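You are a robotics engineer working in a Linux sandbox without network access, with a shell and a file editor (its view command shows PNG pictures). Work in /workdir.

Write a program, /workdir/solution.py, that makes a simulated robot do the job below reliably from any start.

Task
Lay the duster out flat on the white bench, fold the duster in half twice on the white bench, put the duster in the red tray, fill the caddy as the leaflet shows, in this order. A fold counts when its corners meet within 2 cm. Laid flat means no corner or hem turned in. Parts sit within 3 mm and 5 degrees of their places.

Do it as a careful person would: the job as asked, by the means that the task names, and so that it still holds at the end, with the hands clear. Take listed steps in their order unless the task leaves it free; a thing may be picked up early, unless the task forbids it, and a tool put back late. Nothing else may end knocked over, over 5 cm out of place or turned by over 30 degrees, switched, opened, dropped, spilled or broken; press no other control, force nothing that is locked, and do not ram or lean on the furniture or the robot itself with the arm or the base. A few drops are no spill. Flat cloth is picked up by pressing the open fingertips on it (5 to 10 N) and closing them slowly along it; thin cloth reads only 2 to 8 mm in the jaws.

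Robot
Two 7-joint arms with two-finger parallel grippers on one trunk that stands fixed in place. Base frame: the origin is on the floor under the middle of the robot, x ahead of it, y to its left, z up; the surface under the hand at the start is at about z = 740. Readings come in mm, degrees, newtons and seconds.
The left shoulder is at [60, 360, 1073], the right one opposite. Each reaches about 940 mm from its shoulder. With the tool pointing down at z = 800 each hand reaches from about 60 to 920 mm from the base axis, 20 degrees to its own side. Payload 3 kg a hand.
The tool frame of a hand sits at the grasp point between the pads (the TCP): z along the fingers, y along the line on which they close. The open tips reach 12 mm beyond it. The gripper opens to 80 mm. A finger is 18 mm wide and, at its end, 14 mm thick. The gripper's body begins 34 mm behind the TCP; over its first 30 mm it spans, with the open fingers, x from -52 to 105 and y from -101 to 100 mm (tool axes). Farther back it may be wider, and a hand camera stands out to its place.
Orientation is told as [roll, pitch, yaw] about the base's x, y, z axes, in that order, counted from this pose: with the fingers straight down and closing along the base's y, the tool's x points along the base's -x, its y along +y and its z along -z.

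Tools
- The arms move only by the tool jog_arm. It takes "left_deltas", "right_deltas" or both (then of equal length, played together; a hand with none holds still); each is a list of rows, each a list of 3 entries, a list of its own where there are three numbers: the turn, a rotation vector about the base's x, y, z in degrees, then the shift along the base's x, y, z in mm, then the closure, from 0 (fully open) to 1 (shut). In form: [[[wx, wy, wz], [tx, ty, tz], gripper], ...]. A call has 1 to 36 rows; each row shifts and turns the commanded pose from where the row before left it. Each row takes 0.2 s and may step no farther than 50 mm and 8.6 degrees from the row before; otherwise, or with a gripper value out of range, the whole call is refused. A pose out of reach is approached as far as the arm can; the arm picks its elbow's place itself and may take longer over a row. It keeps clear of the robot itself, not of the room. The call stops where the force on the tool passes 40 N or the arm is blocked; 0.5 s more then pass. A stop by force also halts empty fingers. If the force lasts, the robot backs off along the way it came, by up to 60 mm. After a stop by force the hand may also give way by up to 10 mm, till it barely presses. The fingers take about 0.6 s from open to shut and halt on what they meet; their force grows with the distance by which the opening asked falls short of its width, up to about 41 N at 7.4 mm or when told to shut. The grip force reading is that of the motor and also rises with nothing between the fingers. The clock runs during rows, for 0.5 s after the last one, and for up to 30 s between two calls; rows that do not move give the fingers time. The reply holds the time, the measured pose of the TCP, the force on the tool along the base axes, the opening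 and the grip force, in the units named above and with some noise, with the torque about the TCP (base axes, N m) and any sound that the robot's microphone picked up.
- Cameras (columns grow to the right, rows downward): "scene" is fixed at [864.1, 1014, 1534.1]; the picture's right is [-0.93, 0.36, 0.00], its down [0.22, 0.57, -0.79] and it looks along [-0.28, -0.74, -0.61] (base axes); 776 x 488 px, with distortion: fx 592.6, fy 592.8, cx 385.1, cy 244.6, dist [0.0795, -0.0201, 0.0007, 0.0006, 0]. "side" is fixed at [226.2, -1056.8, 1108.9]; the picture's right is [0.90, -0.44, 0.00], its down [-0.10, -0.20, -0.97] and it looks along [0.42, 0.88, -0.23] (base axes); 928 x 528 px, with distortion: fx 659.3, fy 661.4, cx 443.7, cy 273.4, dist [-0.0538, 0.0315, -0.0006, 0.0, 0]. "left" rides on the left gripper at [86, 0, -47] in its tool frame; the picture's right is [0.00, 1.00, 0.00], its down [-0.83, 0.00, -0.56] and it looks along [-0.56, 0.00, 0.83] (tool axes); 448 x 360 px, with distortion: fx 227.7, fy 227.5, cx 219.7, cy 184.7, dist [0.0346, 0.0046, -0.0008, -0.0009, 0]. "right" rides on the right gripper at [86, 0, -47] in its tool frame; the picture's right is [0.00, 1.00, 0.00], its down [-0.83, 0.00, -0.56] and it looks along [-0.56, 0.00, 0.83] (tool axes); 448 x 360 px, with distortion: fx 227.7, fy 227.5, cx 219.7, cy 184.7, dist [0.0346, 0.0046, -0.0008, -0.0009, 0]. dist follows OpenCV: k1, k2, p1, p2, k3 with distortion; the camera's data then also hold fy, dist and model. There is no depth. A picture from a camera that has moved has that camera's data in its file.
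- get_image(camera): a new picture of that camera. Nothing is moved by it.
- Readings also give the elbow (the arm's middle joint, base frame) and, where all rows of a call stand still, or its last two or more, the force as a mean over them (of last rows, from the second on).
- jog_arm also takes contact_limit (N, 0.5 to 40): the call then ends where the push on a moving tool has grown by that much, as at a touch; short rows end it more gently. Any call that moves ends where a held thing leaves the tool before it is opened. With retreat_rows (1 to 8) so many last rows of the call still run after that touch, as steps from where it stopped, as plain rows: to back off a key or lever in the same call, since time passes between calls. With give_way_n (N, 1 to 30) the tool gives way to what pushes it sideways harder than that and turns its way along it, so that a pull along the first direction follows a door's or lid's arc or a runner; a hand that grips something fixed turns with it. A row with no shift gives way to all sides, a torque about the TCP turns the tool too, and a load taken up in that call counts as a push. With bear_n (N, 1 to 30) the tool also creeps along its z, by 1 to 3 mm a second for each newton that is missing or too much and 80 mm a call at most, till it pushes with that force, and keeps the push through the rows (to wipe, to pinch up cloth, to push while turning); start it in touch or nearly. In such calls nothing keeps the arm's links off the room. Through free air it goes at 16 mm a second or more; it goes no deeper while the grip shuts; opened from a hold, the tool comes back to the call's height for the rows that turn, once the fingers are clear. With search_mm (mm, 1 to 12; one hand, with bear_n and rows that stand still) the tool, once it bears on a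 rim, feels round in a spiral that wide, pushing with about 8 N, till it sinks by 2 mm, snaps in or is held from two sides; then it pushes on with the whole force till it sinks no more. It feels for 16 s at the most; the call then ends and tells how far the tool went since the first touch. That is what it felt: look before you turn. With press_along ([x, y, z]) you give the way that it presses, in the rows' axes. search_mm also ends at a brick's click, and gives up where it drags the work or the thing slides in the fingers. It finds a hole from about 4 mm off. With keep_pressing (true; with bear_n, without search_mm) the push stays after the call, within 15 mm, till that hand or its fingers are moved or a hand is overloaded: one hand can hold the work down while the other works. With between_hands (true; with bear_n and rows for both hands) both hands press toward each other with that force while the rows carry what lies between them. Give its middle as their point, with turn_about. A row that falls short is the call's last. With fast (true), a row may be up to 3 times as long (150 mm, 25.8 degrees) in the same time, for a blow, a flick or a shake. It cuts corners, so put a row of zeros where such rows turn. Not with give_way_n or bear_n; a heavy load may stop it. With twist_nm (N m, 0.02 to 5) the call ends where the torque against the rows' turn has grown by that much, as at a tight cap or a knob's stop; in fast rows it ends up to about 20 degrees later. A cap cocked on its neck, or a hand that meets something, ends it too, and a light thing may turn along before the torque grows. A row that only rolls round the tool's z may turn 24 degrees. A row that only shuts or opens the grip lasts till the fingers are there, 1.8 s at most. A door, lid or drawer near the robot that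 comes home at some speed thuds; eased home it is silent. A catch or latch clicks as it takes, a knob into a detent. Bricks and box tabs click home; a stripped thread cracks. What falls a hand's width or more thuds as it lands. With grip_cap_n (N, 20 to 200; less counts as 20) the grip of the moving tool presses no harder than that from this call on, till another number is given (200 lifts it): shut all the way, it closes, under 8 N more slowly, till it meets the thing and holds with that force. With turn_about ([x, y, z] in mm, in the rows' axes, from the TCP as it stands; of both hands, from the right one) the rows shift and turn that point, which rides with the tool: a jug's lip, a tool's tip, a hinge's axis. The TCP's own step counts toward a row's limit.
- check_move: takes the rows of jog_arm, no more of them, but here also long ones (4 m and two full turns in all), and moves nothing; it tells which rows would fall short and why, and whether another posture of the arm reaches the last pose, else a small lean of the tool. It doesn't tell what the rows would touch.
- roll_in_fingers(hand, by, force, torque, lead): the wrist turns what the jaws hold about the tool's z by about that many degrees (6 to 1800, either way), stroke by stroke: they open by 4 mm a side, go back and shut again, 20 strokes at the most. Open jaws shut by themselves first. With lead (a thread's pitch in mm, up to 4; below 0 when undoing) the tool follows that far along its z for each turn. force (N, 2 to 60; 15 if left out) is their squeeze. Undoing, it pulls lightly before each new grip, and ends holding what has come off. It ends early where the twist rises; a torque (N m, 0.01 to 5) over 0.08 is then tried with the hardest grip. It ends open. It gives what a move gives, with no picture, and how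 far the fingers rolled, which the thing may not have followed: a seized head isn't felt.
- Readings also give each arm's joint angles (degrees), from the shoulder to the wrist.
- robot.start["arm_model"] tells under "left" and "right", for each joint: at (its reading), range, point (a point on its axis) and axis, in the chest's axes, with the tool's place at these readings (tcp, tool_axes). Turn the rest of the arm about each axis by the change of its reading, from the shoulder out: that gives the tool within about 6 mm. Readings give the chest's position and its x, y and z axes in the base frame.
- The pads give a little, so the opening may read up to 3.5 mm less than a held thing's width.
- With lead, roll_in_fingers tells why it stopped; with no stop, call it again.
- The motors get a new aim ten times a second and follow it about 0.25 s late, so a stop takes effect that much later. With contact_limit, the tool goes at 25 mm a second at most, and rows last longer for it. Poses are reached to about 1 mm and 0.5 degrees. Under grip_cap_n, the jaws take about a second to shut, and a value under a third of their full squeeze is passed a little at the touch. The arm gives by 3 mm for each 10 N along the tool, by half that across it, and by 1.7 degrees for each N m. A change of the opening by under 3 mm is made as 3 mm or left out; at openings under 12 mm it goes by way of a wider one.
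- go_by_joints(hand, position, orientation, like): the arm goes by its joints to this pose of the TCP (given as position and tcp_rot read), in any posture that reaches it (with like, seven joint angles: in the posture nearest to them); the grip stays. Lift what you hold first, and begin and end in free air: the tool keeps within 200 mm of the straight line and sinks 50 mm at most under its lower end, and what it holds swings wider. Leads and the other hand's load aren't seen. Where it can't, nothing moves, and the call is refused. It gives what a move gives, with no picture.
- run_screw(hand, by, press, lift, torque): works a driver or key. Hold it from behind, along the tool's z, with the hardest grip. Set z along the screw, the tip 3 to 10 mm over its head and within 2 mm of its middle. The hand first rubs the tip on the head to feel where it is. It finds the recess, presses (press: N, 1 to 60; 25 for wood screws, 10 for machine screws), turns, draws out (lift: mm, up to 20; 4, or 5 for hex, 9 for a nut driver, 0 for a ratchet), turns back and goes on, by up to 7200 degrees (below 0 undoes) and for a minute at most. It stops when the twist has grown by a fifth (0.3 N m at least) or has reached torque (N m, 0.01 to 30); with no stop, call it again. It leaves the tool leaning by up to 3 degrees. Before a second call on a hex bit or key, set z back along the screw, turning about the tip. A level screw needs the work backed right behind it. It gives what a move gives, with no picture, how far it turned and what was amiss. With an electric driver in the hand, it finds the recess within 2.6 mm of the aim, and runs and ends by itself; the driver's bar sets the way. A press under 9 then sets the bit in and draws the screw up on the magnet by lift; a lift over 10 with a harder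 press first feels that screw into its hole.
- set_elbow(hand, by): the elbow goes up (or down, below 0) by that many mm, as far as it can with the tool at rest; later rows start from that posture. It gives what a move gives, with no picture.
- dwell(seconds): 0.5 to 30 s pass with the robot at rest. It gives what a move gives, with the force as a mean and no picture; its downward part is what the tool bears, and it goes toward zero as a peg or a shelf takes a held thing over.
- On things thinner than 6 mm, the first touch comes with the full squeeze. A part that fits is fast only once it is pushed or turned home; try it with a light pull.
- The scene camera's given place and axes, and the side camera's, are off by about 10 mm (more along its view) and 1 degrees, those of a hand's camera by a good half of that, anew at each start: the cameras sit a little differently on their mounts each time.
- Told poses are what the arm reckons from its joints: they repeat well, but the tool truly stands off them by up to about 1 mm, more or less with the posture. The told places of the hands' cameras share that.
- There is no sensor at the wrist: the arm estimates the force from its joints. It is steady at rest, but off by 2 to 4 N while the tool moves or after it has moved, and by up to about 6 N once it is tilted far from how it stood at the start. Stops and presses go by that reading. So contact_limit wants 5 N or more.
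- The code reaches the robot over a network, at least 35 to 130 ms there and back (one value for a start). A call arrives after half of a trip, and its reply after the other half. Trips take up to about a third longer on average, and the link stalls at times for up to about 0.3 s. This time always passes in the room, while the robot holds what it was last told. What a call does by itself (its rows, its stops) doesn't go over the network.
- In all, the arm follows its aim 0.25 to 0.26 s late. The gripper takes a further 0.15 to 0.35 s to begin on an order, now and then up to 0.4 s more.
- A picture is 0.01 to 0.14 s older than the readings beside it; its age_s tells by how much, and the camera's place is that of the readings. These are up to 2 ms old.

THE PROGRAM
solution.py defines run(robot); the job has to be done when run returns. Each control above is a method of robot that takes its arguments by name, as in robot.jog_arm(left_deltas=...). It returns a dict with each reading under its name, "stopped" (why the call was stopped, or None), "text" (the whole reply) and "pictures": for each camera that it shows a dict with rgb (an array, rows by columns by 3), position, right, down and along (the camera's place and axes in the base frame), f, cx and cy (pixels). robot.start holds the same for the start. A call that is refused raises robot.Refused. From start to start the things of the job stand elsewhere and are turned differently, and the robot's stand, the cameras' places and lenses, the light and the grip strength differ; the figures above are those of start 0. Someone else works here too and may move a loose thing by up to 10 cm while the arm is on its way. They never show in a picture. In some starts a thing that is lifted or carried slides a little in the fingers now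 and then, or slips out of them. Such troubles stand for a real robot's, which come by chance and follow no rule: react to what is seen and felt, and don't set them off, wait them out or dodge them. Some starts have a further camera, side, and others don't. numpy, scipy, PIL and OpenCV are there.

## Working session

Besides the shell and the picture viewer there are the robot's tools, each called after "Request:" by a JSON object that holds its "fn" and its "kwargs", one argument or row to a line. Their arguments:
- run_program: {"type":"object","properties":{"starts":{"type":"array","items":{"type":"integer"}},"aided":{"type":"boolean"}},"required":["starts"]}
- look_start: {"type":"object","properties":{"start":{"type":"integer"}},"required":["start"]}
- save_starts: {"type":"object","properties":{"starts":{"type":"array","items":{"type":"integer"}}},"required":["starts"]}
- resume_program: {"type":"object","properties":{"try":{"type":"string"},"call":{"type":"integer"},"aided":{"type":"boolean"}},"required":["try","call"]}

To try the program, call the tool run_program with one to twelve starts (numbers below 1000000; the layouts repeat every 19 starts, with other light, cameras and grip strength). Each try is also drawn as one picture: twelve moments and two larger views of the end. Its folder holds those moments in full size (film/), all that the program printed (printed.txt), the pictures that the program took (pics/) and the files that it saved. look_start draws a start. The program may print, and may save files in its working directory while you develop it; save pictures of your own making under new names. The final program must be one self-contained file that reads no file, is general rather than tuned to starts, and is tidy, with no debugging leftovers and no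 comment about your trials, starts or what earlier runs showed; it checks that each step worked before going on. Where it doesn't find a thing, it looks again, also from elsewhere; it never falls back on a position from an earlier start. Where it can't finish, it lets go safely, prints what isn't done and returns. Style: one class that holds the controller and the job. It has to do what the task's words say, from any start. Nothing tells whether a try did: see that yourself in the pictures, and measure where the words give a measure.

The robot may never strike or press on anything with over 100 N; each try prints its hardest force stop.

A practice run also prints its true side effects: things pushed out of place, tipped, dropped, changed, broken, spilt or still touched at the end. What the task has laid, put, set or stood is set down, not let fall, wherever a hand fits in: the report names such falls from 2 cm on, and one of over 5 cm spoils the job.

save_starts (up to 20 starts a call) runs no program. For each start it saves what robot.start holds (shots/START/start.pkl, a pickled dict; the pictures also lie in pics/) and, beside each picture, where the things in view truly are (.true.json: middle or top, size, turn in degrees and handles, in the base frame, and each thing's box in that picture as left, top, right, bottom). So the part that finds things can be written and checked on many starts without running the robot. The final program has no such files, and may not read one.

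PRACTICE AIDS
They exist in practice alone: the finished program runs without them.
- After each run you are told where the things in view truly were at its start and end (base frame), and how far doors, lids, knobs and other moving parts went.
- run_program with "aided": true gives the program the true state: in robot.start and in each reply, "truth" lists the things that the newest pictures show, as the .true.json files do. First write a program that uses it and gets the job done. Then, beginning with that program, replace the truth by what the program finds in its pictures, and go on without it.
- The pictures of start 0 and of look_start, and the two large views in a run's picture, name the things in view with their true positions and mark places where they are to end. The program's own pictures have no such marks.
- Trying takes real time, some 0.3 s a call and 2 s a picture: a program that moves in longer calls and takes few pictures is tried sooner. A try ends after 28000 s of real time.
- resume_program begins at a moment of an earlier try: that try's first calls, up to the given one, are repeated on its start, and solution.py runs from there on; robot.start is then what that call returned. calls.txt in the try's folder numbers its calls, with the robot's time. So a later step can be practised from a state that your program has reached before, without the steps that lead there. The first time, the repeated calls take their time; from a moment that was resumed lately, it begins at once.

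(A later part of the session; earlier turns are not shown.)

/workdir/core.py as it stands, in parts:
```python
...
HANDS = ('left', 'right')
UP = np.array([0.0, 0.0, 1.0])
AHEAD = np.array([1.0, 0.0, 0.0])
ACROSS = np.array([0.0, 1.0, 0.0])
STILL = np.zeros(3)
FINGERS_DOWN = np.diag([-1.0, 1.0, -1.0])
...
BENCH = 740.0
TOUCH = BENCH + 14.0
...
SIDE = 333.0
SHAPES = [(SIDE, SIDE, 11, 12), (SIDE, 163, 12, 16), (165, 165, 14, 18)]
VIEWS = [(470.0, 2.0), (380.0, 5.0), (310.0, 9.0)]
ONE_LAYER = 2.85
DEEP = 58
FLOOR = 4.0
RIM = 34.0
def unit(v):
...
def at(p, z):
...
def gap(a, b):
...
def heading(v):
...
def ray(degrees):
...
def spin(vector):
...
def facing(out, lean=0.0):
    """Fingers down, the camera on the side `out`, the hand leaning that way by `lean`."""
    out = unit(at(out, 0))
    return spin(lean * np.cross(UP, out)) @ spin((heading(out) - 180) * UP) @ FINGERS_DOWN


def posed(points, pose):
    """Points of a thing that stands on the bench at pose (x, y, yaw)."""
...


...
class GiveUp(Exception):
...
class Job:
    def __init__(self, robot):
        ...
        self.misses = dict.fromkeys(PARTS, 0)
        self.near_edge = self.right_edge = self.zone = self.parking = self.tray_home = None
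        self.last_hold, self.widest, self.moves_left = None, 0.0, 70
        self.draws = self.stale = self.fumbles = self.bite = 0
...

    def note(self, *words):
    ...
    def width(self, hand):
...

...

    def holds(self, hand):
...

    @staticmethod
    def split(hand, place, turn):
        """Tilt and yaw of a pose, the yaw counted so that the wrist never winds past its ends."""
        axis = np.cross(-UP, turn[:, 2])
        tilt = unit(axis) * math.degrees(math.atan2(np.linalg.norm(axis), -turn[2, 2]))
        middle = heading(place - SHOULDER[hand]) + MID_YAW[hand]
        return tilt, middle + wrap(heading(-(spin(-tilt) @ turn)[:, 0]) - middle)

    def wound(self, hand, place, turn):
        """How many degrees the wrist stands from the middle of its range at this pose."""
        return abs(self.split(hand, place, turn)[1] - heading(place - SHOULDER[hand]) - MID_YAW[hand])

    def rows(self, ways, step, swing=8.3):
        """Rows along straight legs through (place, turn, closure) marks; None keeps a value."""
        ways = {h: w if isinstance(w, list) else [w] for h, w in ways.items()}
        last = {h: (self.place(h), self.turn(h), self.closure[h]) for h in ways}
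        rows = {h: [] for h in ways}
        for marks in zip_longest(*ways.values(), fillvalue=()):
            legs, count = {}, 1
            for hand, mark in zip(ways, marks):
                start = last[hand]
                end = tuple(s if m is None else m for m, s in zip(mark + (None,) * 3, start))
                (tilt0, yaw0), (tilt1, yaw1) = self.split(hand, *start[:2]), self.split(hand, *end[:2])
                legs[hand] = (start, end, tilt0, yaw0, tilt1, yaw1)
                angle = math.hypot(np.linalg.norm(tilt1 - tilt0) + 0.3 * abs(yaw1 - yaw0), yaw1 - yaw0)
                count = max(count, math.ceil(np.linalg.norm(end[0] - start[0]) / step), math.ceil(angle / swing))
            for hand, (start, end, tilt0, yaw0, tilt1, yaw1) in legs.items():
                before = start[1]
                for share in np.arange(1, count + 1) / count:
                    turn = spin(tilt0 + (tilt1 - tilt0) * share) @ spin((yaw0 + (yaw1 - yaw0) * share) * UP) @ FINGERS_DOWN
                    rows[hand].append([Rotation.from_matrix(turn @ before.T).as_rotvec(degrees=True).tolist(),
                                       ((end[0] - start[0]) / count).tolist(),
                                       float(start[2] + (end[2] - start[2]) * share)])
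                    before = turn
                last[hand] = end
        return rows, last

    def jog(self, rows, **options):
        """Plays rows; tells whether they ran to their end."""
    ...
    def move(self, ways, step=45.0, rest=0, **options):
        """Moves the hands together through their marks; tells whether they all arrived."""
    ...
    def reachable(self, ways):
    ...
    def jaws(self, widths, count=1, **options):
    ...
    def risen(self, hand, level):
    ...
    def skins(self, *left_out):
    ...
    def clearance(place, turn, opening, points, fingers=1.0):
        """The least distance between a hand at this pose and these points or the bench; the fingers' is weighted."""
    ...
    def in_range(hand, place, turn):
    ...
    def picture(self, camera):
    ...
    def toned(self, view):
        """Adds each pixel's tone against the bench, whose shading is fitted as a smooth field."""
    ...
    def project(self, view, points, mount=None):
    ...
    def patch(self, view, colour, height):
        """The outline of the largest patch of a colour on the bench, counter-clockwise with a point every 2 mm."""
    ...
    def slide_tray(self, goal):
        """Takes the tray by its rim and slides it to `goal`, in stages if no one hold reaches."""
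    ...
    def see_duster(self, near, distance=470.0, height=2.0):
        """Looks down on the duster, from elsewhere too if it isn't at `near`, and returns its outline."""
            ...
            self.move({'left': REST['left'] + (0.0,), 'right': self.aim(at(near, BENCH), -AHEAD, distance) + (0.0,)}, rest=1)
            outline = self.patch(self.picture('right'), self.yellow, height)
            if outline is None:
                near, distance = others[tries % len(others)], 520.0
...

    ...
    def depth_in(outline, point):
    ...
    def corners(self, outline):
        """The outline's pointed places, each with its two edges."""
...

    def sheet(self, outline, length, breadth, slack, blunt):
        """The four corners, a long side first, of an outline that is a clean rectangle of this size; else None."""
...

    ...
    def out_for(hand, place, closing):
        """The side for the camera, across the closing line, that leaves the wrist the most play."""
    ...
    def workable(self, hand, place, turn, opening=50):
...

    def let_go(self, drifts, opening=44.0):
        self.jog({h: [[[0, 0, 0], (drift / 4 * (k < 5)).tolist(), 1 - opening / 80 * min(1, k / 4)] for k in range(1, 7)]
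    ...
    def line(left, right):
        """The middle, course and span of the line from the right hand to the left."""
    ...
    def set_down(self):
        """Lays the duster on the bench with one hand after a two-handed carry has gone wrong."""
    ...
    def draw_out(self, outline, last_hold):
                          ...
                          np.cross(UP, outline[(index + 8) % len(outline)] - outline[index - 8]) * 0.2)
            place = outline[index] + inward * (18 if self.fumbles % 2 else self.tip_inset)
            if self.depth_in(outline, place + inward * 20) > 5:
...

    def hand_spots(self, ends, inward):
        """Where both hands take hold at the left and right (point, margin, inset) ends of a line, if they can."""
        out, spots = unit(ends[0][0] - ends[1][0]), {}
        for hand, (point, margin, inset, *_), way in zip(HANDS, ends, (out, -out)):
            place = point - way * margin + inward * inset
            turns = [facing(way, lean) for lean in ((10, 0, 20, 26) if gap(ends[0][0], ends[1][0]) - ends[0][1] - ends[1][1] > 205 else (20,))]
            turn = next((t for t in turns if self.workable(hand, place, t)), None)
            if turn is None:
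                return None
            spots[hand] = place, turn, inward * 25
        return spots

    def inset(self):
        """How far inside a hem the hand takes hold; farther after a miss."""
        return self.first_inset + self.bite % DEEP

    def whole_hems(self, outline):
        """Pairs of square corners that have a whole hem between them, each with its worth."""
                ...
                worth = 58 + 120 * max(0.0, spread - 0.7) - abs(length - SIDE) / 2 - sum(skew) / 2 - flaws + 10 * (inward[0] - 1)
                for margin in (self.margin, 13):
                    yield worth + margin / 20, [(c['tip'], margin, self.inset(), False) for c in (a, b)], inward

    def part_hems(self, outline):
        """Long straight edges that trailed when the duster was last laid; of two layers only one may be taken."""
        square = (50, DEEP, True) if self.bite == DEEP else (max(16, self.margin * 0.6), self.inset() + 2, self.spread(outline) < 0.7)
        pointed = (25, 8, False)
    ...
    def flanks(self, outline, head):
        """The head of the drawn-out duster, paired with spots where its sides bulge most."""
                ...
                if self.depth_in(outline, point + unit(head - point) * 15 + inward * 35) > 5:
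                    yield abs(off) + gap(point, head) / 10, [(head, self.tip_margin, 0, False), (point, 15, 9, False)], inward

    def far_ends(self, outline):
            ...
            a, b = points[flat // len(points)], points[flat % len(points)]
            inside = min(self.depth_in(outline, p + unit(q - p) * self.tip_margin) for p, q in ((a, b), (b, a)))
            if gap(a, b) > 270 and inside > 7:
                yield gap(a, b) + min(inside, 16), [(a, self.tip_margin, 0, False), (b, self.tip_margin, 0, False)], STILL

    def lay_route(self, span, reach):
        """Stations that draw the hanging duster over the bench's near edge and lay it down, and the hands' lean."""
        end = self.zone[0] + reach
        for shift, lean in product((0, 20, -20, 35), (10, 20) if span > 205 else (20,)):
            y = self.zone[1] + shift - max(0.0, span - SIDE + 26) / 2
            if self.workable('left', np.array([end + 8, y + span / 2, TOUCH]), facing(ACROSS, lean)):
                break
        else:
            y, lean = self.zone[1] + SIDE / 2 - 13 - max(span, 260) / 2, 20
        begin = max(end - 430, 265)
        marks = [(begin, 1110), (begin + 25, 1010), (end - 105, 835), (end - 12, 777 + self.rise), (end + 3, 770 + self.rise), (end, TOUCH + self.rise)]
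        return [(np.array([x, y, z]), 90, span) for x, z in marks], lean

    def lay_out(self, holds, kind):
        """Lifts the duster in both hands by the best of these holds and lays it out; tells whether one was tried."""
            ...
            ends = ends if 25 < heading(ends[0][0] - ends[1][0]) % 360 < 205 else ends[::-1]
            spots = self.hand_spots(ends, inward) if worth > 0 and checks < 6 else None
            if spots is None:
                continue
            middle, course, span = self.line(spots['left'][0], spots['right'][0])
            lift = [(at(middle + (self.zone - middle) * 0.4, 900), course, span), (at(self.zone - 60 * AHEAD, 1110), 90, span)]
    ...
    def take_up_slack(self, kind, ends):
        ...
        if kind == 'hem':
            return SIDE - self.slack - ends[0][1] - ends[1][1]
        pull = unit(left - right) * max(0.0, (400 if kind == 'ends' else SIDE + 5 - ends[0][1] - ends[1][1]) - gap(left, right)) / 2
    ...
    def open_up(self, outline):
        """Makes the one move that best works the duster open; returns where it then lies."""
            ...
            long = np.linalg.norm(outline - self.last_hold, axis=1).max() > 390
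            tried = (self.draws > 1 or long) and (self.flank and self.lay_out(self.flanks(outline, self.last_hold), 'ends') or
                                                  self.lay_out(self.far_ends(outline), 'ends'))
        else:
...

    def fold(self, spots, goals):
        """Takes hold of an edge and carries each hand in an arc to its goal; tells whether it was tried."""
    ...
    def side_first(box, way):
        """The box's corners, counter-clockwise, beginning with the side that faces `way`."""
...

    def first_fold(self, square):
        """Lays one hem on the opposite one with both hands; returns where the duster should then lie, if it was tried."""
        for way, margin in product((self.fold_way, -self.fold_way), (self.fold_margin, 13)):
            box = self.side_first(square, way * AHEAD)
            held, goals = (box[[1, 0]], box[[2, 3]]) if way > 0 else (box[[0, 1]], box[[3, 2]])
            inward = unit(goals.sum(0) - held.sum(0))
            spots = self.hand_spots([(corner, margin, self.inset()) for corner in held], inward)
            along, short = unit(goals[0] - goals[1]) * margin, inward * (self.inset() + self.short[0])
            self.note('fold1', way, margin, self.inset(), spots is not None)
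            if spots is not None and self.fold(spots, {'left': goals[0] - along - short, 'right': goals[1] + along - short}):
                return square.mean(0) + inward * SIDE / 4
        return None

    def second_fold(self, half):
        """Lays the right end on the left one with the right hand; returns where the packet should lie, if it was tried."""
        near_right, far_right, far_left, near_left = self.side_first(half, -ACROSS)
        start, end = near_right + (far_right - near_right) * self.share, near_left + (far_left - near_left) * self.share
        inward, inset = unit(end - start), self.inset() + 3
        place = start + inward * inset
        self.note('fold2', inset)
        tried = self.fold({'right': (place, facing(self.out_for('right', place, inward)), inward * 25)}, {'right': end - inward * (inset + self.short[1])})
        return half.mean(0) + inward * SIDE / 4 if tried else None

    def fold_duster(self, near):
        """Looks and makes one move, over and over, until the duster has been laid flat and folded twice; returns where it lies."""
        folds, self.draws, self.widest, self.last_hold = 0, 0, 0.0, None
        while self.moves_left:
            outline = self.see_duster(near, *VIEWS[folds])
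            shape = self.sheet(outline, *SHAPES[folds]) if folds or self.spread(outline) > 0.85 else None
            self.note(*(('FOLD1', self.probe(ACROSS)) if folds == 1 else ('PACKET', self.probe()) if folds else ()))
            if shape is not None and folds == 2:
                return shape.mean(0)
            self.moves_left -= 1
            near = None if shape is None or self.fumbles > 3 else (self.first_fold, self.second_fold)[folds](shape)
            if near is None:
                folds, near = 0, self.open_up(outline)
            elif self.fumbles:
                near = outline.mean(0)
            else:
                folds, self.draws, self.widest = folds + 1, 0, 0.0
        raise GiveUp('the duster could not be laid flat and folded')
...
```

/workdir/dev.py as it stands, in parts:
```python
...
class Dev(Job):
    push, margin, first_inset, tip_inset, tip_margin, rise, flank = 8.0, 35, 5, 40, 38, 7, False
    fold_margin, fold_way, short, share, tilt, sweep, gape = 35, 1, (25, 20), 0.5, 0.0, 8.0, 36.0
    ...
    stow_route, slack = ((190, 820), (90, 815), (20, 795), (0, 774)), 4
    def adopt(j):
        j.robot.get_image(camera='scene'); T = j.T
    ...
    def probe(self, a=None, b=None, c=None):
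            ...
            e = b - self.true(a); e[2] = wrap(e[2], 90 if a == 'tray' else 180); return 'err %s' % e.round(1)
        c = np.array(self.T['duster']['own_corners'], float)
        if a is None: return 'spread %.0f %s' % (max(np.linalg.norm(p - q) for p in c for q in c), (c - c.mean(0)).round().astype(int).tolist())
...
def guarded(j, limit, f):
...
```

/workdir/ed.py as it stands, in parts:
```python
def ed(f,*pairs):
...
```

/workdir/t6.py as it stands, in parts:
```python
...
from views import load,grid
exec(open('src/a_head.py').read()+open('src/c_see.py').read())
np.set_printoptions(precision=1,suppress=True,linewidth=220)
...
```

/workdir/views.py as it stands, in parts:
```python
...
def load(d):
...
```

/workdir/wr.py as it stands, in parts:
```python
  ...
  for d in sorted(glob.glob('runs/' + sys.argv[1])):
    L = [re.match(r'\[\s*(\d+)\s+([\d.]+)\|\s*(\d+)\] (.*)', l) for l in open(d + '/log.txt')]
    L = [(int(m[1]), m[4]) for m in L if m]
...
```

View /workdir/v/a.png

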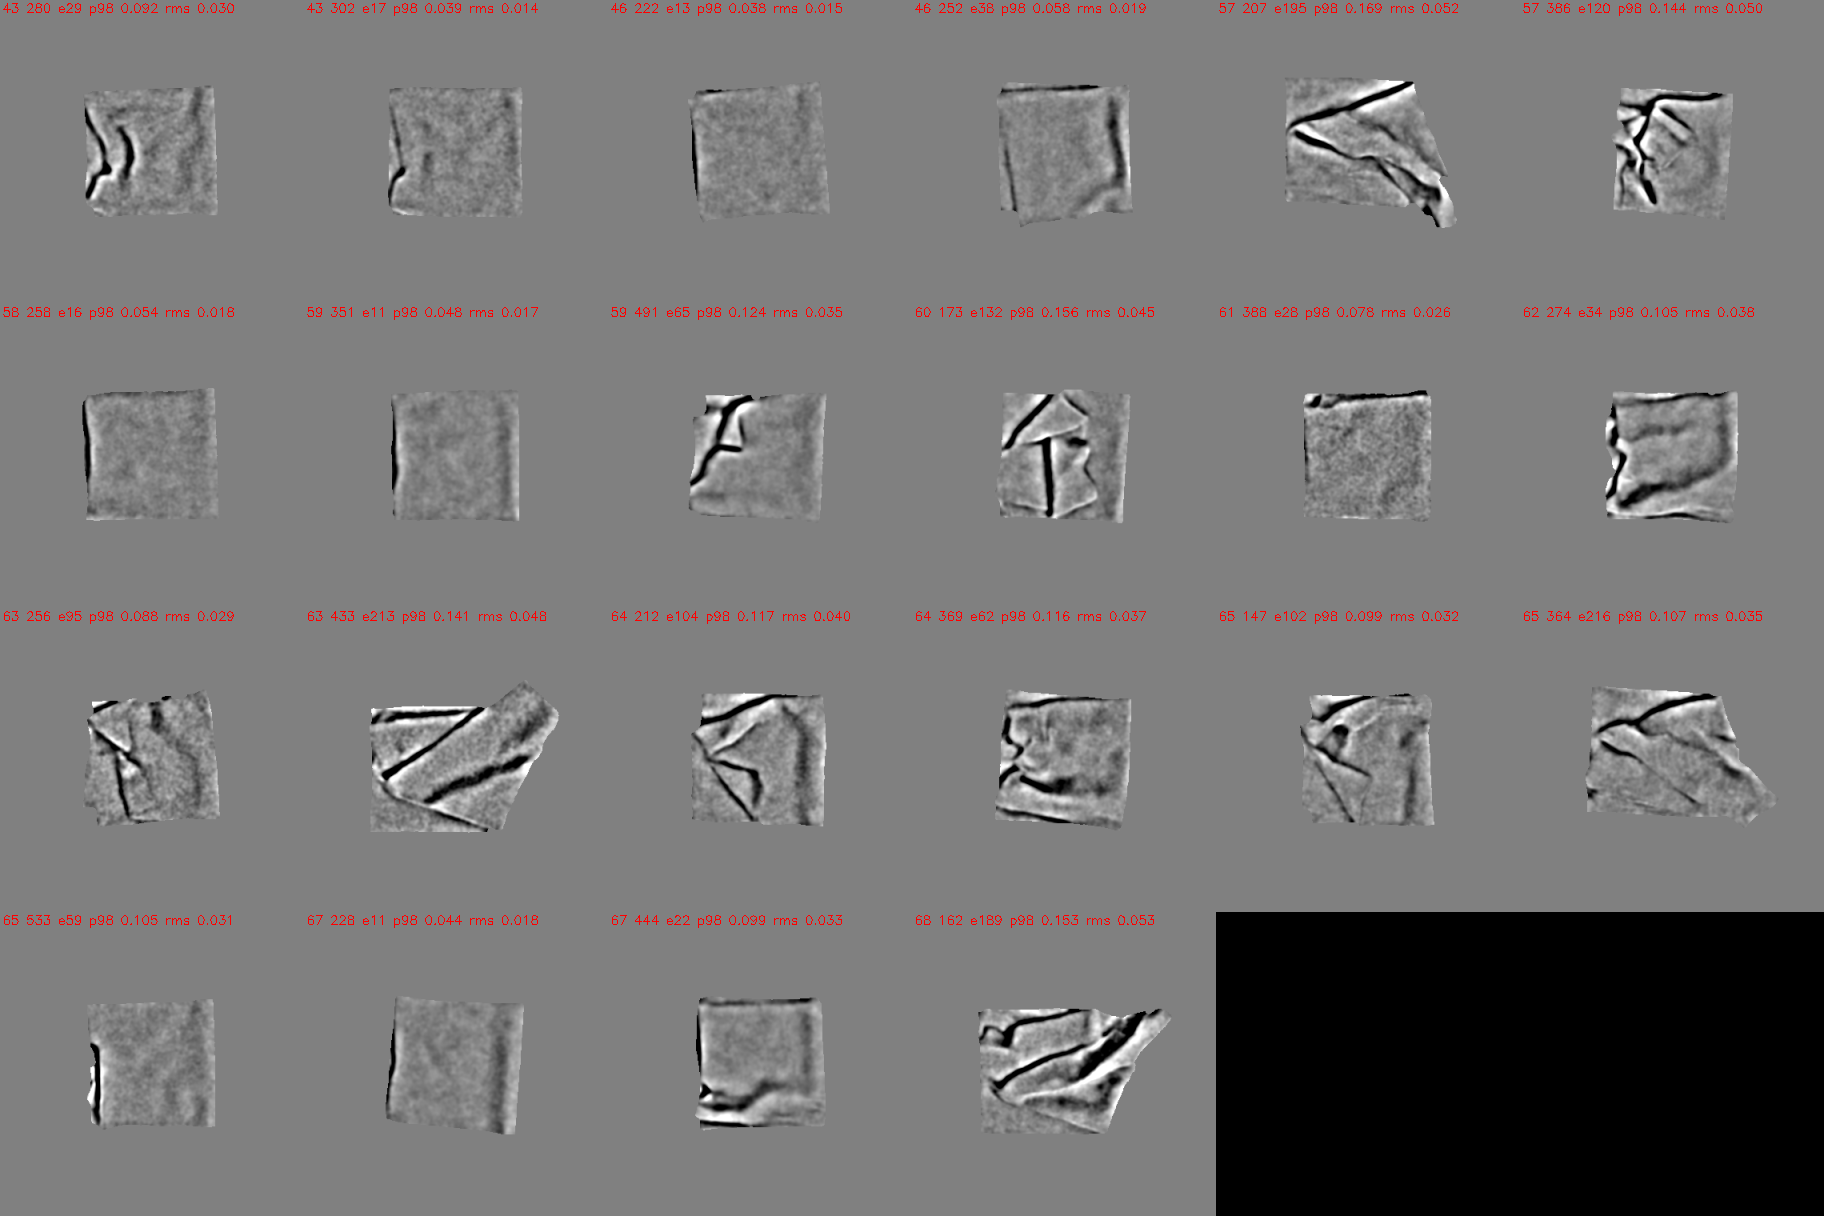

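```bash
cd /workdir && python3 - <<'EOF'
from views import load
import numpy as np, glob
for d in sorted(glob.glob('runs/023_*')):
    last = {}
    for v in load(d):
        for k, t in v['truth'].items():
            if 'centre' in t and k not in ('duster', 'red tray'):
                c = np.array(t['centre'])
                if k in last and np.linalg.norm(c - last[k][1]) > 2: print(d, k, last[k][0], '->', v['n'], last[k][1], c)
                last[k] = v['n'], c
EOF
grep -E "zone" runs/023_start67/log.txt runs/023_start60/log.txt; grep -E "^\[(12[0-9]|13[0-9]|14[0-9]|15[0-9]) " runs/023_start67/log.txt | grep -v joints | cut -c1-250
```

```text
runs/023_start60 inspection loupe 145 -> 159 [428. -21. 769.] [425. -32. 769.]
runs/023_start67 grease pot 197 -> 210 [640.  71. 770.] [638.  72. 770.]
runs/023_start67 terminal brush 197 -> 210 [708.  56. 781.] [687.  59. 775.]
runs/023_start67/log.txt:[ 21  23.8|  87] zone [ 594. -253.    0.] parking [ 955. -495.    0.]
runs/023_start60/log.txt:[ 21  23.1|  87] zone [ 543. -311.    0.] parking [ 915. -494.    0.]
[122 225.9| 754] TRUE [[767, -413, 757], [445, -424, 743], [432, -88, 746], [755, -101, 750]] top 757.0 open 0.99
[122 225.9| 754] sheet [[431, -90], [441, -424], [771, -414], [764, -89]] [334. 330. 325. 333.] stray 6.9 cut 9.6
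[122 225.9| 754] fold1 1 13 4 False
[122 225.9| 754] fold1 1 13 4 False
[122 225.9| 754] fold1 -1 13 4 True
[122 225.9| 754] FOLDING 2 tilt 15.0 high True {'left': [727.0, -103.0], 'right': [734.0, -402.0]}
[123 225.9| 755] NOREACH left hand would fall short: row 10, 11, 12 (row 10: the arm is stretched; short by 8.0 mm and 1.0 degrees; no clear posture reaches the last pose from here)
[123 225.9| 755] fold1 -1 13 4 True
[123 225.9| 755] FOLDING 2 tilt 15.0 high True {'left': [727.0, -103.0], 'right': [734.0, -402.0]}
[124 225.9| 757] NOREACH left hand would fall short: row 10, 11, 12 (row 10: the arm is stretched; short by 8.0 mm and 1.0 degrees; no clear posture reaches the last pose from here)
[124 225.9| 757] spread 0.98 stale 0 draws 0 fumbles 0
[125 225.9| 757] DO hem 88 [([433.0, -91.0], 55, 4), ([445.0, -423.0], 55, 4)] lean 20
[128 233.7| 771] press {'left': (754.8, -1.8), 'right': (754.7, -1.3)}
[130 237.1| 788] pinched {'left': 2.6, 'right': 2.2} []
[132 245.7| 835] LAID hem rise 7 flank True 220 {'left': 2.6, 'right': 2.2}
[136 252.1| 854] SHORT {'left': ([738.0, -117.0, 1047.0], [739.0, -119.0, 1080.0])} ['row 4 (row 4: the arm is stretched; short by 34.0 mm and 0.0 degrees)']
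[137 257.7| 861] left unwound [30.0, -30.0, -9.0, 147.0, -5.0, 63.0, -66.0]
[139 261.1| 870] TRUE [[442, -403, 741], [773, -383, 758], [771, -69, 741], [441, -79, 741]] top 758.0 open 0.99
[139 261.1| 870] sheet [[439, -72], [440, -406], [774, -394], [764, -70]] [335. 334. 325. 326.] stray 6.6 cut 9.9
[139 261.1| 870] fold1 -1 35 4 True
[139 261.1| 870] FOLDING 2 tilt 0.0 high True {'left': [729.0, -105.0], 'right': [736.0, -360.0]}
[143 268.9| 881] press {'left': (754.6, -5.1), 'right': (755.4, 1.4)}
[144 270.1| 884] press {'left': (754.4, -1.1), 'right': (755.5, -0.8)}
[146 273.5| 896] pinched {'left': 0.0, 'right': 2.2} ()
[152 282.1| 915] right unwound [-7.0, -30.0, -6.0, 147.0, -4.0, 63.0, -101.0]
[154 285.7| 923] TRUE [[446, -372, 755], [757, -389, 758], [767, -68, 744], [436, -88, 741]] top 763.0 open 0.93
[154 285.7| 923] sheet [[435, -77], [451, -395], [759, -398], [762, -66]] [319. 308. 333. 328.] stray 6.8 cut 10.6
[154 285.7| 923] spread 0.93 stale 0 draws 0 fumbles 1
[155 285.7| 924] DO hem 61 [([436.0, -82.0], 13, 9), ([763.0, -70.0], 13, 9)] lean 20
[158 295.6| 945] press {'left': (755.0, -4.9), 'right': (754.3, -3.4)}
[159 296.8| 949] press {'left': (754.7, -0.9), 'right': (754.2, -0.8)}
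```

```bash
cd /workdir && cp -r src src_ctx7 && cat ed.py && python3 - <<'EOF'
from ed import ed
ed('a_head.py', """SHAPES = [(SIDE, SIDE, 11, 12), (SIDE, 163, 12, 16), (165, 165, 14, 18)]
""", """SIZES = [(SIDE, SIDE), (SIDE, 165.0), (165.0, 165.0)]
""", """ONE_LAYER = 2.85
""", """ONE_LAYER = 2.85
TWO_LAYERS = 4.3
""", """def posed(points, pose):""", '''def tipped(turn, way, degrees):
    """The hand's turn with its body leaning toward `way`."""
    return spin(np.cross(UP, unit(way)) * degrees) @ turn


def posed(points, pose):''', "self.last_hold, self.widest, self.moves_left = None, 0.0, 70", "self.last_hold, self.loose_side, self.widest, self.moves_left = None, -AHEAD, 0.0, 70",
"    return spin(lean * np.cross(UP, out)) @ spin((heading(out) - 180) * UP) @ FINGERS_DOWN", "    return tipped(spin((heading(out) - 180) * UP) @ FINGERS_DOWN, at(out, 0), lean)",
"""    out = unit(at(out, 0))
    return tipped""", "    return tipped")

s = open('src/e_shape.py').read()
s = s[:s.index('    def sheet(')] + '''    @staticmethod
    def frame(outline):
        """The four corners, a long side first, of the quadrangle that an outline follows; None if it follows none."""
        box = np.column_stack([cv2.boxPoints(cv2.minAreaRect(outline[:, :2].astype(np.float32))), np.zeros(4)])
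        box = box if np.cross(box[1] - box[0], box[2] - box[1])[2] > 0 else box[::-1]
        for _ in range(2):
            lines = []
            for a, b in zip(box, np.roll(box, -1, 0)):
                run, off = (outline - a) @ unit(b - a), np.cross(unit(b - a), outline - a)[:, 2]
                points = outline[(run > 12) & (run < gap(a, b) - 12) & (np.abs(off) < 25)]
                if len(points) < 20:
                    return None
                lines.append((points.mean(0), np.linalg.svd(points - points.mean(0), full_matrices=False)[2][0]))
            box = np.array([m + e * np.cross(n - m, f)[2] / np.cross(e, f)[2] for (m, e), (n, f) in zip(lines[-1:] + lines[:-1], lines)])
        return box if gap(box[0], box[1]) > gap(box[1], box[2]) else np.roll(box, 1, 0)

    def flaws(self, outline, box, folds):
        """By how much each side of the box is too long, and by how much the outline misses each of its corners."""
        off = np.abs([self.depth_in(box, point) for point in outline])
        apart = np.linalg.norm(outline[:, None] - box, axis=2)
        dents = np.array([max(apart[:, k].min(), off[apart.argmin(1) == k].max(initial=0)) for k in range(4)])
        return np.linalg.norm(box - np.roll(box, -1, 0), axis=1) - SIZES[folds] * 2, dents

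    def creases(self, outline, height):
        """The area of dark lines, cast by turned hems and loose layers, well inside the outline in the latest picture."""
        low, size = outline.min(0)[:2], np.ptp(outline, axis=0).astype(int) + 1
        x, y = np.meshgrid(low[0] + np.arange(size[0]), low[1] + np.arange(size[1]))
        pixels = self.project(self.view, np.stack([x, y, np.full_like(x, BENCH + height)], -1)).astype(np.float32)
        light = np.log(cv2.remap(self.view['soft'][..., :2].sum(2), pixels, None, cv2.INTER_LINEAR, borderMode=cv2.BORDER_REPLICATE))
        inside = cv2.fillPoly(np.zeros(light.shape, np.uint8), [np.rint(outline[:, :2] - low).astype(np.int32)], 1)
        depth = cv2.distanceTransform(np.pad(inside, 1), cv2.DIST_L2, 3)[1:-1, 1:-1]
        weight = (depth > 4).astype(np.float32)
        fine, coarse = (cv2.GaussianBlur(light * weight, (0, 0), s) / (cv2.GaussianBlur(weight, (0, 0), s) + 1e-6) for s in (1.5, 7))
        return int(np.sum((fine - coarse < -0.045) & (depth > 11)))
'''
s = s.replace("""            outline = self.patch(self.picture('right'), self.yellow, height)
""", """            self.view = self.picture('right')
            outline = self.patch(self.view, self.yellow, height)
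""")
open('src/e_shape.py', 'w').write(s)
ed('a_head.py', "self.near_edge = self.right_edge = self.zone = self.parking = self.tray_home = None", "self.near_edge = self.right_edge = self.zone = self.parking = self.tray_home = self.view = None")

s = open('src/f_cloth.py').read()
a, b = s.index('    @staticmethod\n    def descent('), s.index('    def let_go(')
s = s[:a] + '''    def unhindered(self, ways):
        """Whether the hands keep clear of everything that stands on the bench along their (place, turn) marks."""
        standing = self.skins('tray')
        return all(self.clearance(start[0] + (end[0] - start[0]) * share, end[1], 40, standing) > 12
                   for way in ways.values() for start, end in zip(way, way[1:]) for share in (0.33, 0.67, 1))

    @staticmethod
    def descent(spots, opening=50):
        """The ways down to just over each hand's (place, turn, drift)."""
        return {h: [(at(place + at(turn[:, 0], 0) * 25 * (len(spots) - 1), 930), turn, 1 - opening / 80), (at(place, 830),), (place + (TOUCH + 24) * UP,)]
                for h, (place, turn, _) in spots.items()}

    def press(self, spots, opening, push):
        """Brings the fingertips down on the cloth until they bear on it; tells whether they got there."""
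        self.move({h: self.risen(h, 930) for h in spots})
        if not self.move(self.descent(spots, opening), rest=2):
            return False
        wanted = {h: np.clip(self.load(h), -5, 5) + push for h in spots}
        self.move({h: [(place + (TOUCH + z) * UP,) for z in (7, 3, 0, -push / 5)] for h, (place, _, _) in spots.items()}, 9, rest=2)
        for _ in range(4):
            self.note('press', {h: (float(self.place(h)[2]), float(round(self.load(h) - wanted[h], 1))) for h in spots})
            if all(abs(self.load(h) - wanted[h]) < 2.5 for h in spots):
                break
            self.shift({h: UP * np.clip(0.38 * (self.load(h) - wanted[h]), -3, 2.5) for h in spots}, rest=2)
        return True

    def pinch(self, spots, singly=(), least=0.8):
        """Presses the open fingertips on the cloth and gathers it; each tool goes along its drift while it shuts.

        The hands in `singly` have to take one layer only, and all at least the width `least`. After a failure
        the next bite is made to differ."""
        self.fumbles += 1
        if not self.press(spots, 50, 8):
            return False
        self.jog({h: [[[0, 0, 0], (drift / 6 * (k < 7)).tolist(), min(1.0, 0.375 + k / 9.6)] for k in range(1, 10)]
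                  for h, (_, _, drift) in spots.items()})
        if max(self.width(h) for h in spots) > 5:
            self.jaws(dict.fromkeys(spots, 0))
        self.move({h: (self.place(h) + 20 * UP, None, 1.0) for h in spots}, rest=1)
        self.note('pinched', {h: self.width(h) for h in spots}, singly)
        thick = any(self.width(h) > ONE_LAYER for h in singly)
        if all(self.width(h) > least for h in spots) and not thick:
            self.fumbles, self.bite = 0, 0
            return True
        self.bite = (DEEP if self.bite < DEEP else 3) if thick else self.bite + 3 * (self.bite < 8)
        self.shift({h: -12 * UP for h in spots})
        self.let_go({h: -drift for h, (_, _, drift) in spots.items()})
        return False

    def smooth(self, corner, outward, dent):
        """Holds the cloth down with one finger while the other sweeps outward over a corner."""
        depth = np.clip(2 * dent + 28, 48, 78)
        opening = min(80.0, depth + 10)
        for veer in (0, 30, -30):
            way = ray(heading(outward) + veer)
            place = corner - way * depth
            spots = {'right': (place, tipped(facing(self.out_for('right', place, way)), way, -self.spare), STILL)}
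            if (self.workable('right', place + way * opening / 2, spots['right'][1], opening) and self.in_range('right', *spots['right'][:2]) and
                    self.reachable(self.descent(spots, 0))):
                self.note('smooth', corner.round(), round(dent, 1), veer)
                if self.press(spots, 0, 6):
                    step = -self.turn('right')[:, 1] * np.sign(-self.turn('right')[:, 1] @ way) * opening / 16
                    self.jog({'right': [[[0, 0, 0], (step * (1 < k < 10)).tolist(), 1 - opening / 80 * min(1, k / 8)] for k in range(1, 11)]})
                return self.shift({'right': 60 * UP})

''' + s[b:]

a, b = s.index('    def hand_spots('), s.index('    def whole_hems(')
s = s[:a] + '''    def hand_spots(self, ends, inward):
        """The ways in which both hands can take hold at the left and right (point, margin, inset) ends of a line."""
        out, choices = unit(ends[0][0] - ends[1][0]), []
        for hand, (point, margin, inset, *_), way in zip(HANDS, ends, (out, -out)):
            place = point - way * margin + inward * inset
            turns = [facing(way, lean) for lean in ((10, 0, 20, 26) if gap(ends[0][0], ends[1][0]) - ends[0][1] - ends[1][1] > 205 else (20,))]
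            choices.append([(place, turn, inward * 25) for turn in turns if self.workable(hand, place, turn)])
        return [dict(zip(HANDS, pair)) for pair in product(choices[0], choices[1][:1])]

    def inset(self):
        """How far inside a hem the hand takes hold; farther after a miss."""
        return 4 + self.bite % DEEP

''' + s[b:]
a, b = s.index('    def fold(self'), s.index('    @staticmethod\n    def side_first')
s = s[:a] + '''    def fold(self, spots, goals, tilt, least=0.8):
        """Takes hold of an edge and carries each hand in an arc to its goal; tells whether it was tried."""
        def arc(hand, start):
            way = goals[hand] - at(start, 0)
            return [(at(start + way * share, TOUCH + rise), tipped(spots[hand][1], way, tilt * max(0.0, 2 * share - 1))) for share, rise in self.arc]

        arcs = {h: arc(h, spots[h][0]) for h in spots}
        if not self.unhindered(arcs) or not self.reachable({h: down + arcs[h] for h, down in self.descent(spots).items()}):
            return False
        self.note('FOLDING', len(spots), 'tilt', tilt, {h: g[:2].round().tolist() for h, g in goals.items()})
        if self.pinch(spots, least=least):
            if self.move({h: arc(h, self.place(h)) for h in spots}, 22) and all(self.holds(h) for h in spots):
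                self.let_go({h: unit(drift) * 8 for h, (_, _, drift) in spots.items()}, 36)
            else:
                self.set_down()
        return True

''' + s[b:]
a = s.index('    def first_fold(')
s = s[:a] + '''    def first_fold(self, square):
        """Lays one hem on the opposite one with both hands; returns where the duster should then lie, if it was tried."""
        for margin, way, tilt in product((13, 35, 55), (1, -1), (self.tilt, 0)):
            box = self.side_first(square, way * AHEAD)
            held, goals = (box[[1, 0]], box[[2, 3]]) if way > 0 else (box[[0, 1]], box[[3, 2]])
            inward, along = unit(goals.sum(0) - held.sum(0)), unit(goals[0] - goals[1])
            goals = goals - inward * (self.inset() + self.short[0]) + [-along * margin, along * 13]
            for spots in self.hand_spots([(held[0], margin, self.inset()), (held[1], 13, self.inset())], inward):
                self.note('fold1', way, margin, self.inset(), 'lean %.0f' % np.linalg.norm(self.split('left', *spots['left'][:2])[0]))
                if self.fold(spots, dict(zip(HANDS, goals)), tilt):
                    self.loose_side = inward
                    return square.mean(0) + inward * SIDE / 4
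        return None

    def second_fold(self, half):
        """Lays the right end on the left one with the right hand; returns where the packet should lie, if it was tried."""
        near_right, far_right, far_left, near_left = self.side_first(half, -ACROSS)
        start, end = (near_right + far_right) / 2, (near_left + far_left) / 2
        inward, inset = unit(end - start), self.inset() + self.deeper
        place = start + inward * inset
        self.note('fold2', inset, 'dip', self.dip)
        spot = place, tipped(facing(self.out_for('right', place, inward)), -inward, self.dip), inward * 25
        tried = any(self.fold({'right': spot}, {'right': end - inward * (inset + self.short[1])}, tilt, TWO_LAYERS) for tilt in (self.tilt, 0))
        return half.mean(0) + inward * SIDE / 4 if tried else None

    def tidy(self, near, folds, level=0.0):
        """Looks at the duster and smooths its corners; returns its outline and, if it lies well with so many folds, its corners."""
        distance, height = VIEWS[folds]
        for rounds in range(3):
            outline = self.see_duster(near, distance, height + level)
            box = self.frame(outline)
            if box is None:
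                return outline, None
            (sides, dents), creases = self.flaws(outline, box, folds), self.creases(outline, height + level)
            self.note('sheet', box[:, :2].round().astype(int).tolist(), 'folds', folds, 'round', rounds, sides.round(), dents.round(1), 'creases', creases)
            if np.abs(sides).max() > 26 or dents.max() > 32 or folds and creases > self.crease_limit[folds] * 2:
                return outline, None
            if folds:
                rough = np.argsort(-box @ (self.loose_side + ACROSS * (folds - 1)))[:3 - folds] if not rounds and not self.fumbles else ()
            else:
                rough = np.flatnonzero(dents > 6 + 3 * rounds) if rounds < 2 else ()
            if not len(rough):
                break
            for k in rough:
                self.smooth(box[k] + level * UP, unit(box[k] - box[k - 1]) + unit(box[k] - box[k - 3]), dents[k])
            near = box.mean(0)
        good = np.abs(sides).max() < 11 and dents.max() < 13 and (not folds or creases < self.crease_limit[folds])
        return outline, box if good else None

    def fold_duster(self, near):
        """Looks and makes one move, over and over, until the duster has been laid flat and folded twice; returns its corners."""
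        folds, self.draws, self.widest, self.last_hold = 0, 0, 0.0, None
        while self.moves_left:
            outline, shape = self.tidy(near, folds)
            if shape is not None and folds == 2:
                return shape
            self.moves_left -= 1
            near = None if shape is None or self.fumbles > 3 else (self.first_fold, self.second_fold)[folds](shape)
            if near is None:
                folds, near = 0, self.open_up(outline)
            elif self.fumbles:
                near = outline.mean(0)
            else:
                folds, self.draws, self.widest = folds + 1, 0, 0.0
        raise GiveUp('the duster could not be laid flat and folded')

    def draw_in(self, packet):
        """Draws the packet by its last fold over the tray's rim and into it."""
        spine = self.side_first(packet, -ACROSS)[:2].mean(0)
        inward = unit(packet.mean(0) - spine)
        place = spine + inward * (self.inset() + self.spine)
        turn = facing(self.out_for('right', place, inward))
        self.note('draw_in', self.inset() + self.spine, self.stow_route[0])
        if not self.workable('right', place, turn) or not self.pinch({'right': (place, turn, inward * 25)}):
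            return
        end, turn = at(self.things['tray'][1], 0) - ACROSS * (60 - self.spine), facing(self.out_for('right', place, ACROSS))
        route = [(at(end + back * ACROSS, z), turn) for back, z in self.stow_route if back < place[1] - end[1] or not back]
        self.move({'right': [(at(self.place('right') - 20 * ACROSS, route[0][0][2]),)] + route}, 18)
        self.let_go({'right': -ACROSS * 4}, 32)

    def stow(self, packet):
        """Brings the tray beside the packet and lays the packet in it; tells whether it lies there well folded."""
        self.slide_tray(np.array([packet.mean(0)[0], self.parking[1], 0]))
        for _ in range(4):
            self.draw_in(packet)
            outline, packet = self.tidy(packet.mean(0), 2) if self.fumbles else self.tidy(self.things['tray'][1], 2, FLOOR)
            if packet is None or np.abs(outline - at(self.things['tray'][1], 0)).max() < 116:
                return packet is not None
        return False
'''
open('src/f_cloth.py', 'w').write(s)
ed('f_cloth.py', """                for margin in (self.margin, 13):
                    yield worth + margin / 20, [(c['tip'], margin, self.inset(), False) for c in (a, b)], inward""",
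"""                for margin in (13, 45):
                    yield worth + self.luck.uniform(0, 14) - margin / 2, [(c['tip'], margin, self.inset(), False) for c in (a, b)], inward""",
"(max(16, self.margin * 0.6), self.inset() + 2,", "(20, self.inset() + 2,",
"(18 if self.fumbles % 2 else self.tip_inset)", "(18 if self.fumbles % 2 else 40)",
"[(head, self.tip_margin, 0, False), (point", "[(head, 40, 0, False), (point",
"unit(q - p) * self.tip_margin)", "unit(q - p) * 40)",
"[(a, self.tip_margin, 0, False), (b, self.tip_margin, 0, False)]", "[(a, 40, 0, False), (b, 40, 0, False)]",
"""(self.flank and self.lay_out(self.flanks(outline, self.last_hold), 'ends') or
""", """(self.lay_out(self.flanks(outline, self.last_hold), 'ends') or
""",
"SIDE - self.slack - ends", "SIDE - 4 - ends",
"""            spots = self.hand_spots(ends, inward) if worth > 0 and checks < 6 else None
            if spots is None:
                continue
""", """            choices = self.hand_spots(ends, inward) if worth > 0 and checks < 6 else []
            if not choices:
                continue
            spots = choices[0]
""",
"""        end = self.zone[0] + reach
        for shift, lean in product((0, 20, -20, 35), (10, 20) if span > 205 else (20,)):
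            y = self.zone[1] + shift - max(0.0, span - SIDE + 26) / 2
            if self.workable('left', np.array([end + 8, y + span / 2, TOUCH]), facing(ACROSS, lean)):
                break
        else:
            y, lean = self.zone[1] + SIDE / 2 - 13 - max(span, 260) / 2, 20
        begin = max(end - 430, 265)
        marks = [(begin, 1110), (begin + 25, 1010), (end - 105, 835), (end - 12, 777 + self.rise), (end + 3, 770 + self.rise), (end, TOUCH + self.rise)]
""", """        end = self.zone[0] + reach
        begin = max(end - 430, 265)
        marks = [(begin, 1110), (begin + 25, 1010), (end - 105, 835), (end - 12, 784), (end + 3, 777), (end, TOUCH + 7)]
        for shift, lean in product((0, 20, -20, 35), (10, 20) if span > 205 else (20,)):
            y = self.zone[1] + shift - max(0.0, span - SIDE + 26) / 2
            way = [(np.array([x, y + span / 2, z]), facing(ACROSS, lean)) for x, z in marks]
            if self.workable('left', way[-1][0] + 8 * AHEAD, way[-1][1]) and self.unhindered({'left': way}):
                break
        else:
            y, lean = self.zone[1] + SIDE / 2 - 13 - max(span, 260) / 2, 20
""")
ed('f_cloth.py', "step = -self.turn('right')[:, 1] * np.sign(-self.turn('right')[:, 1] @ way) * opening / 16", "step = self.turn('right')[:, 1] * np.sign(self.turn('right')[:, 1] @ way) * opening / 16")
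s = open('dev.py').read()
a, b = s.index('    push, margin'), s.index('    def adopt')
s = s[:a] + '''    short, tilt, spare, deeper, dip, spine = (27, 24), 15.0, 2.0, 10, 1.5, 8
    arc = ((0.12, 55), (0.32, 102), (0.5, 116), (0.68, 102), (0.86, 58), (0.97, 26), (1, 14))
    stow_route, crease_limit = ((190, 820), (90, 815), (20, 795), (0, 774)), (0, 250, 400)
''' + s[b:]
open('dev.py', 'w').write(s)
EOF
cat > e19.py <<'EOF'

class Exp(Dev):
    def smooth(j, *a):
        super().smooth(*a)
        j.robot.get_image(camera='right'); j.note('AFTER', np.array(j.T['duster']['own_corners'], int).tolist())
def go(j):
    j.adopt()
    j.note('STOWED', j.stow(j.fold_duster(j.zone)))
def run(robot):
    j = Exp(robot)
    guarded(j, 1100, lambda: go(j))
EOF
./mk.sh e19.py; head -c 300 mounts_dev.py
cat > t15.py <<'EOF'
import glob, re, numpy as np
from views import load
exec(open('core.py').read())
J = Job.__new__(Job); J.mount = {}; J.near_edge = J.right_edge = None
for key, folds in (('FOLD1', 1), ('PACKET', 2)):
  R = []
  for d in sorted(glob.glob('runs/02[03]_*')):
    L = [re.match(r'\[\s*(\d+)\s+([\d.]+)\|\s*(\d+)\] (.*)', l) for l in open(d + '/log.txt')]
    L = [(int(m[1]), m[4]) for m in L if m]
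    V = load(d); seen = set()
    for n, s in L:
        if s.startswith(key):
            v = [v for v in V if v['n'] <= n][-1]; C = np.array(v['truth']['duster']['own_corners'])
            if C.tobytes() in seen: continue
            seen.add(C.tobytes()); J.mount['right'] = v['mount']; J.view = J.toned(v); h = VIEWS[folds][1]
            o = J.patch(v, J.yellow, h); b = J.frame(o)
            if folds == 1: C = C[np.argsort(C[:, 1])]; e = max(gap(*C[:2]), gap(*C[2:]))
            else: e = max(gap(p, q) for p in C for q in C)
            R.append((round(e), d[-2:], n, J.creases(o, h)) + (tuple(x.round().astype(int).tolist() for x in J.flaws(o, b, folds)) if b is not None else ()))
  for r in sorted(R): print(key, *r)
EOF
python3 t15.py
```

```text
def ed(f,*pairs):
    f='/workdir/src/'+f if not f.startswith('/') else f
    s=open(f).read()
    for a,b in zip(pairs[::2],pairs[1::2]):
        assert s.count(a)==1,(s.count(a),a)
        s=s.replace(a,b)
    open(f,'w').write(s)
MOUNTS = [([627.0, 150.0], [5.1, -4.8, -3.1, -0.5, -0.5, 0.3], [8.21, 4.58, 12.67, 0.92, 0.25, -0.68]), ([662.0, 286.0], [-1.9, -1.1, -6.0, -0.3, 0.3, 0.1], [2.42, 1.3, 2.09, 0.32, -0.18, 0.04]), ([615.0, 296.0], [1.3, 5.8, 5.1, -0.2, -0.1, -0.0], [4.24, 0.64, 5.82, 0.04, -0.24, 0.46]), ([704.0, 179FOLD1 11 40 507 76 [2, -2, -4, -3] [5, 4, 2, 3]
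FOLD1 11 46 208 0 [-1, 1, 5, 2] [2, 2, 2, 3]
FOLD1 11 59 335 21 [-3, 1, 4, 0] [3, 2, 4, 4]
FOLD1 11 60 159 0 [-6, -2, 4, -3] [8, 2, 3, 3]
FOLD1 11 67 210 15 [1, 0, 1, -2] [4, 3, 2, 2]
FOLD1 12 57 541 0 [-1, 3, 5, -17] [3, 6, 5, 3]
FOLD1 13 58 244 116 [4, 0, -4, 0] [4, 4, 1, 7]
FOLD1 13 63 244 0 [4, -7, -8, -5] [5, 3, 5, 6]
FOLD1 13 67 430 0 [5, -8, -9, 2] [4, 4, 6, 3]
FOLD1 14 68 150 61 [2, -2, -2, -2] [4, 5, 7, 3]
FOLD1 18 65 132 0 [-5, 1, 6, 3] [1, 2, 4, 5]
FOLD1 21 43 264 167 [1, -2, 4, 1] [2, 2, 2, 3]
FOLD1 21 64 198 571 [-3, -10, -4, 5] [6, 3, 4, 7]
FOLD1 22 62 175 594 [-3, 8, 8, -17] [4, 10, 3, 5]
FOLD1 24 62 261 1202 [8, 0, -7, 4] [5, 3, 5, 2]
FOLD1 25 63 420 1533 [3, 2, -4, -3] [3, 3, 2, 2]
FOLD1 25 64 356 1267 [6, 3, -6, 7] [5, 5, 3, 2]
FOLD1 27 61 375 558 [-1, -7, 5, 2] [5, 5, 13, 6]
FOLD1 27 65 349 0 [-5, -2, -3, -2] [3, 2, 2, 4]
FOLD1 30 57 192 0 [-6, -3, 2, -1] [4, 11, 5, 5]
FOLD1 39 59 478 1262 [8, -4, -9, -5] [5, 7, 2, 2]
FOLD1 40 57 293 1241 [3, -8, -1, -17] [2, 3, 5, 8]
FOLD1 45 57 373 1314 [2, -5, 3, -3] [3, 3, 3, 3]
FOLD1 54 66 158 2153 [-3, -21, -2, -3] [2, 2, 6, 7]
FOLD1 56 65 450 950 [4, 1, -4, -16] [5, 7, 5, 4]
FOLD1 56 65 519 1006 [-4, -2, 1, -6] [2, 3, 4, 3]
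FOLD1 57 61 201 1514 [-4, -17, 7, -8] [6, 1, 4, 4]
PACKET 11 59 351 0 [0, 0, 6, 0] [2, 3, 2, 4]
PACKET 11 67 228 0 [5, 3, -4, 6] [2, 2, 2, 5]
PACKET 13 46 222 0 [7, 4, 8, 2] [5, 3, 1, 10]
PACKET 16 58 258 12 [5, 4, 9, -1] [3, 2, 2, 9]
PACKET 17 43 302 170 [9, 3, 7, 2] [6, 3, 1, 3]
PACKET 22 67 444 756 [2, 0, -3, 6] [4, 4, 3, 6]
PACKET 28 61 388 162 [2, 1, -5, -1] [5, 6, 3, 2]
PACKET 29 43 280 931 [5, 1, 4, -2] [10, 2, 3, 4]
PACKET 34 62 274 1494 [0, 3, 4, -1] [10, 3, 3, 5]
PACKET 38 46 252 572 [1, -3, 7, 20] [18, 4, 2, 10]
PACKET 59 65 533 266 [-6, -2, -1, -3] [7, 5, 2, 2]
PACKET 62 64 369 1636 [2, 1, 3, 3] [6, 2, 3, 3]
PACKET 65 59 491 1162 [2, -2, -11, 9] [3, 2, 9, 8]
PACKET 95 63 256 1073 [10, -2, -7, -7] [14, 3, 7, 6]
PACKET 102 65 147 1255 [0, 5, 6, -4] [8, 13, 2, 3]
PACKET 104 64 212 1831 [5, -1, 2, 11] [3, 5, 6, 6]
PACKET 120 57 386 1814 [-1, -15, -6, -18] [2, 2, 8, 2]
PACKET 132 60 173 1777 [5, 0, -5, 0] [2, 6, 4, 5]
PACKET 189 68 162 3776 [-14, 14, 79, 0] [1, 9, 8, 7]
PACKET 195 57 207 2452
PACKET 213 63 433 3349 [24, 24, 77, -5] [8, 12, 27, 8]
PACKET 216 65 364 1552 [12, 2, 4, 90] [26, 13, 7, 3]
```

Request:
{"fn": "resume_program", "kwargs": {
  "try": "020_start40",
  "call": 104,
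  "aided": true
}}

```text
start 40: the program ran to its end; ended at 525 s after 190 calls; force stops 7, the hardest at 40 N; side effects: kit tray was pushed out of place; picture: runs/024_start40/film.png
truly, at the start (base frame, mm): duster middle [625.0, -122.0, 760.0], its own corners [[535.0, -35.0, 753.0], [558.0, -129.0, 742.0], [564.0, -223.0, 744.0], [697.0, -52.0, 741.0]], 24% lying open; white bench top [648.0, -50.0, 740.0], turned -90.0 degrees; red tray top [498.0, -375.0, 744.0], turned -90.0 degrees; cleaning caddy middle [627.0, 150.0, 757.0], turned -177.0 degrees; alcohol bottle middle [479.0, 39.0, 792.0], turned -163.0 degrees; swab tube middle [410.0, 399.0, 791.0], turned -166.0 degrees; contact cleaner can middle [435.0, 150.0, 794.0], turned -65.0 degrees; inspection loupe middle [435.0, 295.0, 769.0], turned 65.0 degrees; abrasive block middle [541.0, 294.0, 772.0], turned 130.0 degrees; grease pot middle [480.0, 481.0, 770.0], turned 82.0 degrees; terminal brush middle [360.0, 384.0, 781.0], turned 119.0 degrees; red tray middle [498.0, -375.0, 752.0], turned -90.0 degrees
truly, at the end (base frame, mm): duster middle [519.0, -264.0, 742.0], its own corners [[652.0, -430.0, 742.0], [642.0, -114.0, 759.0], [358.0, -95.0, 742.0], [362.0, -429.0, 746.0]], 91% lying open; white bench top [648.0, -50.0, 740.0], turned -90.0 degrees; red tray top [870.0, -493.0, 744.0], turned -90.0 degrees; cleaning caddy middle [627.0, 150.0, 757.0], turned -177.0 degrees; alcohol bottle middle [479.0, 39.0, 792.0], turned -163.0 degrees; swab tube middle [410.0, 399.0, 791.0], turned -166.0 degrees; contact cleaner can middle [435.0, 150.0, 794.0], turned -65.0 degrees; inspection loupe middle [435.0, 295.0, 769.0], turned 65.0 degrees; abrasive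 block middle [541.0, 294.0, 772.0], turned 130.0 degrees; grease pot middle [480.0, 481.0, 770.0], turned 82.0 degrees; terminal brush middle [360.0, 384.0, 781.0], turned 119.0 degrees; red tray middle [870.0, -493.0, 752.0], turned -90.0 degrees; leaflet middle [866.0, 223.0, 873.0], turned -90.0 degrees
```

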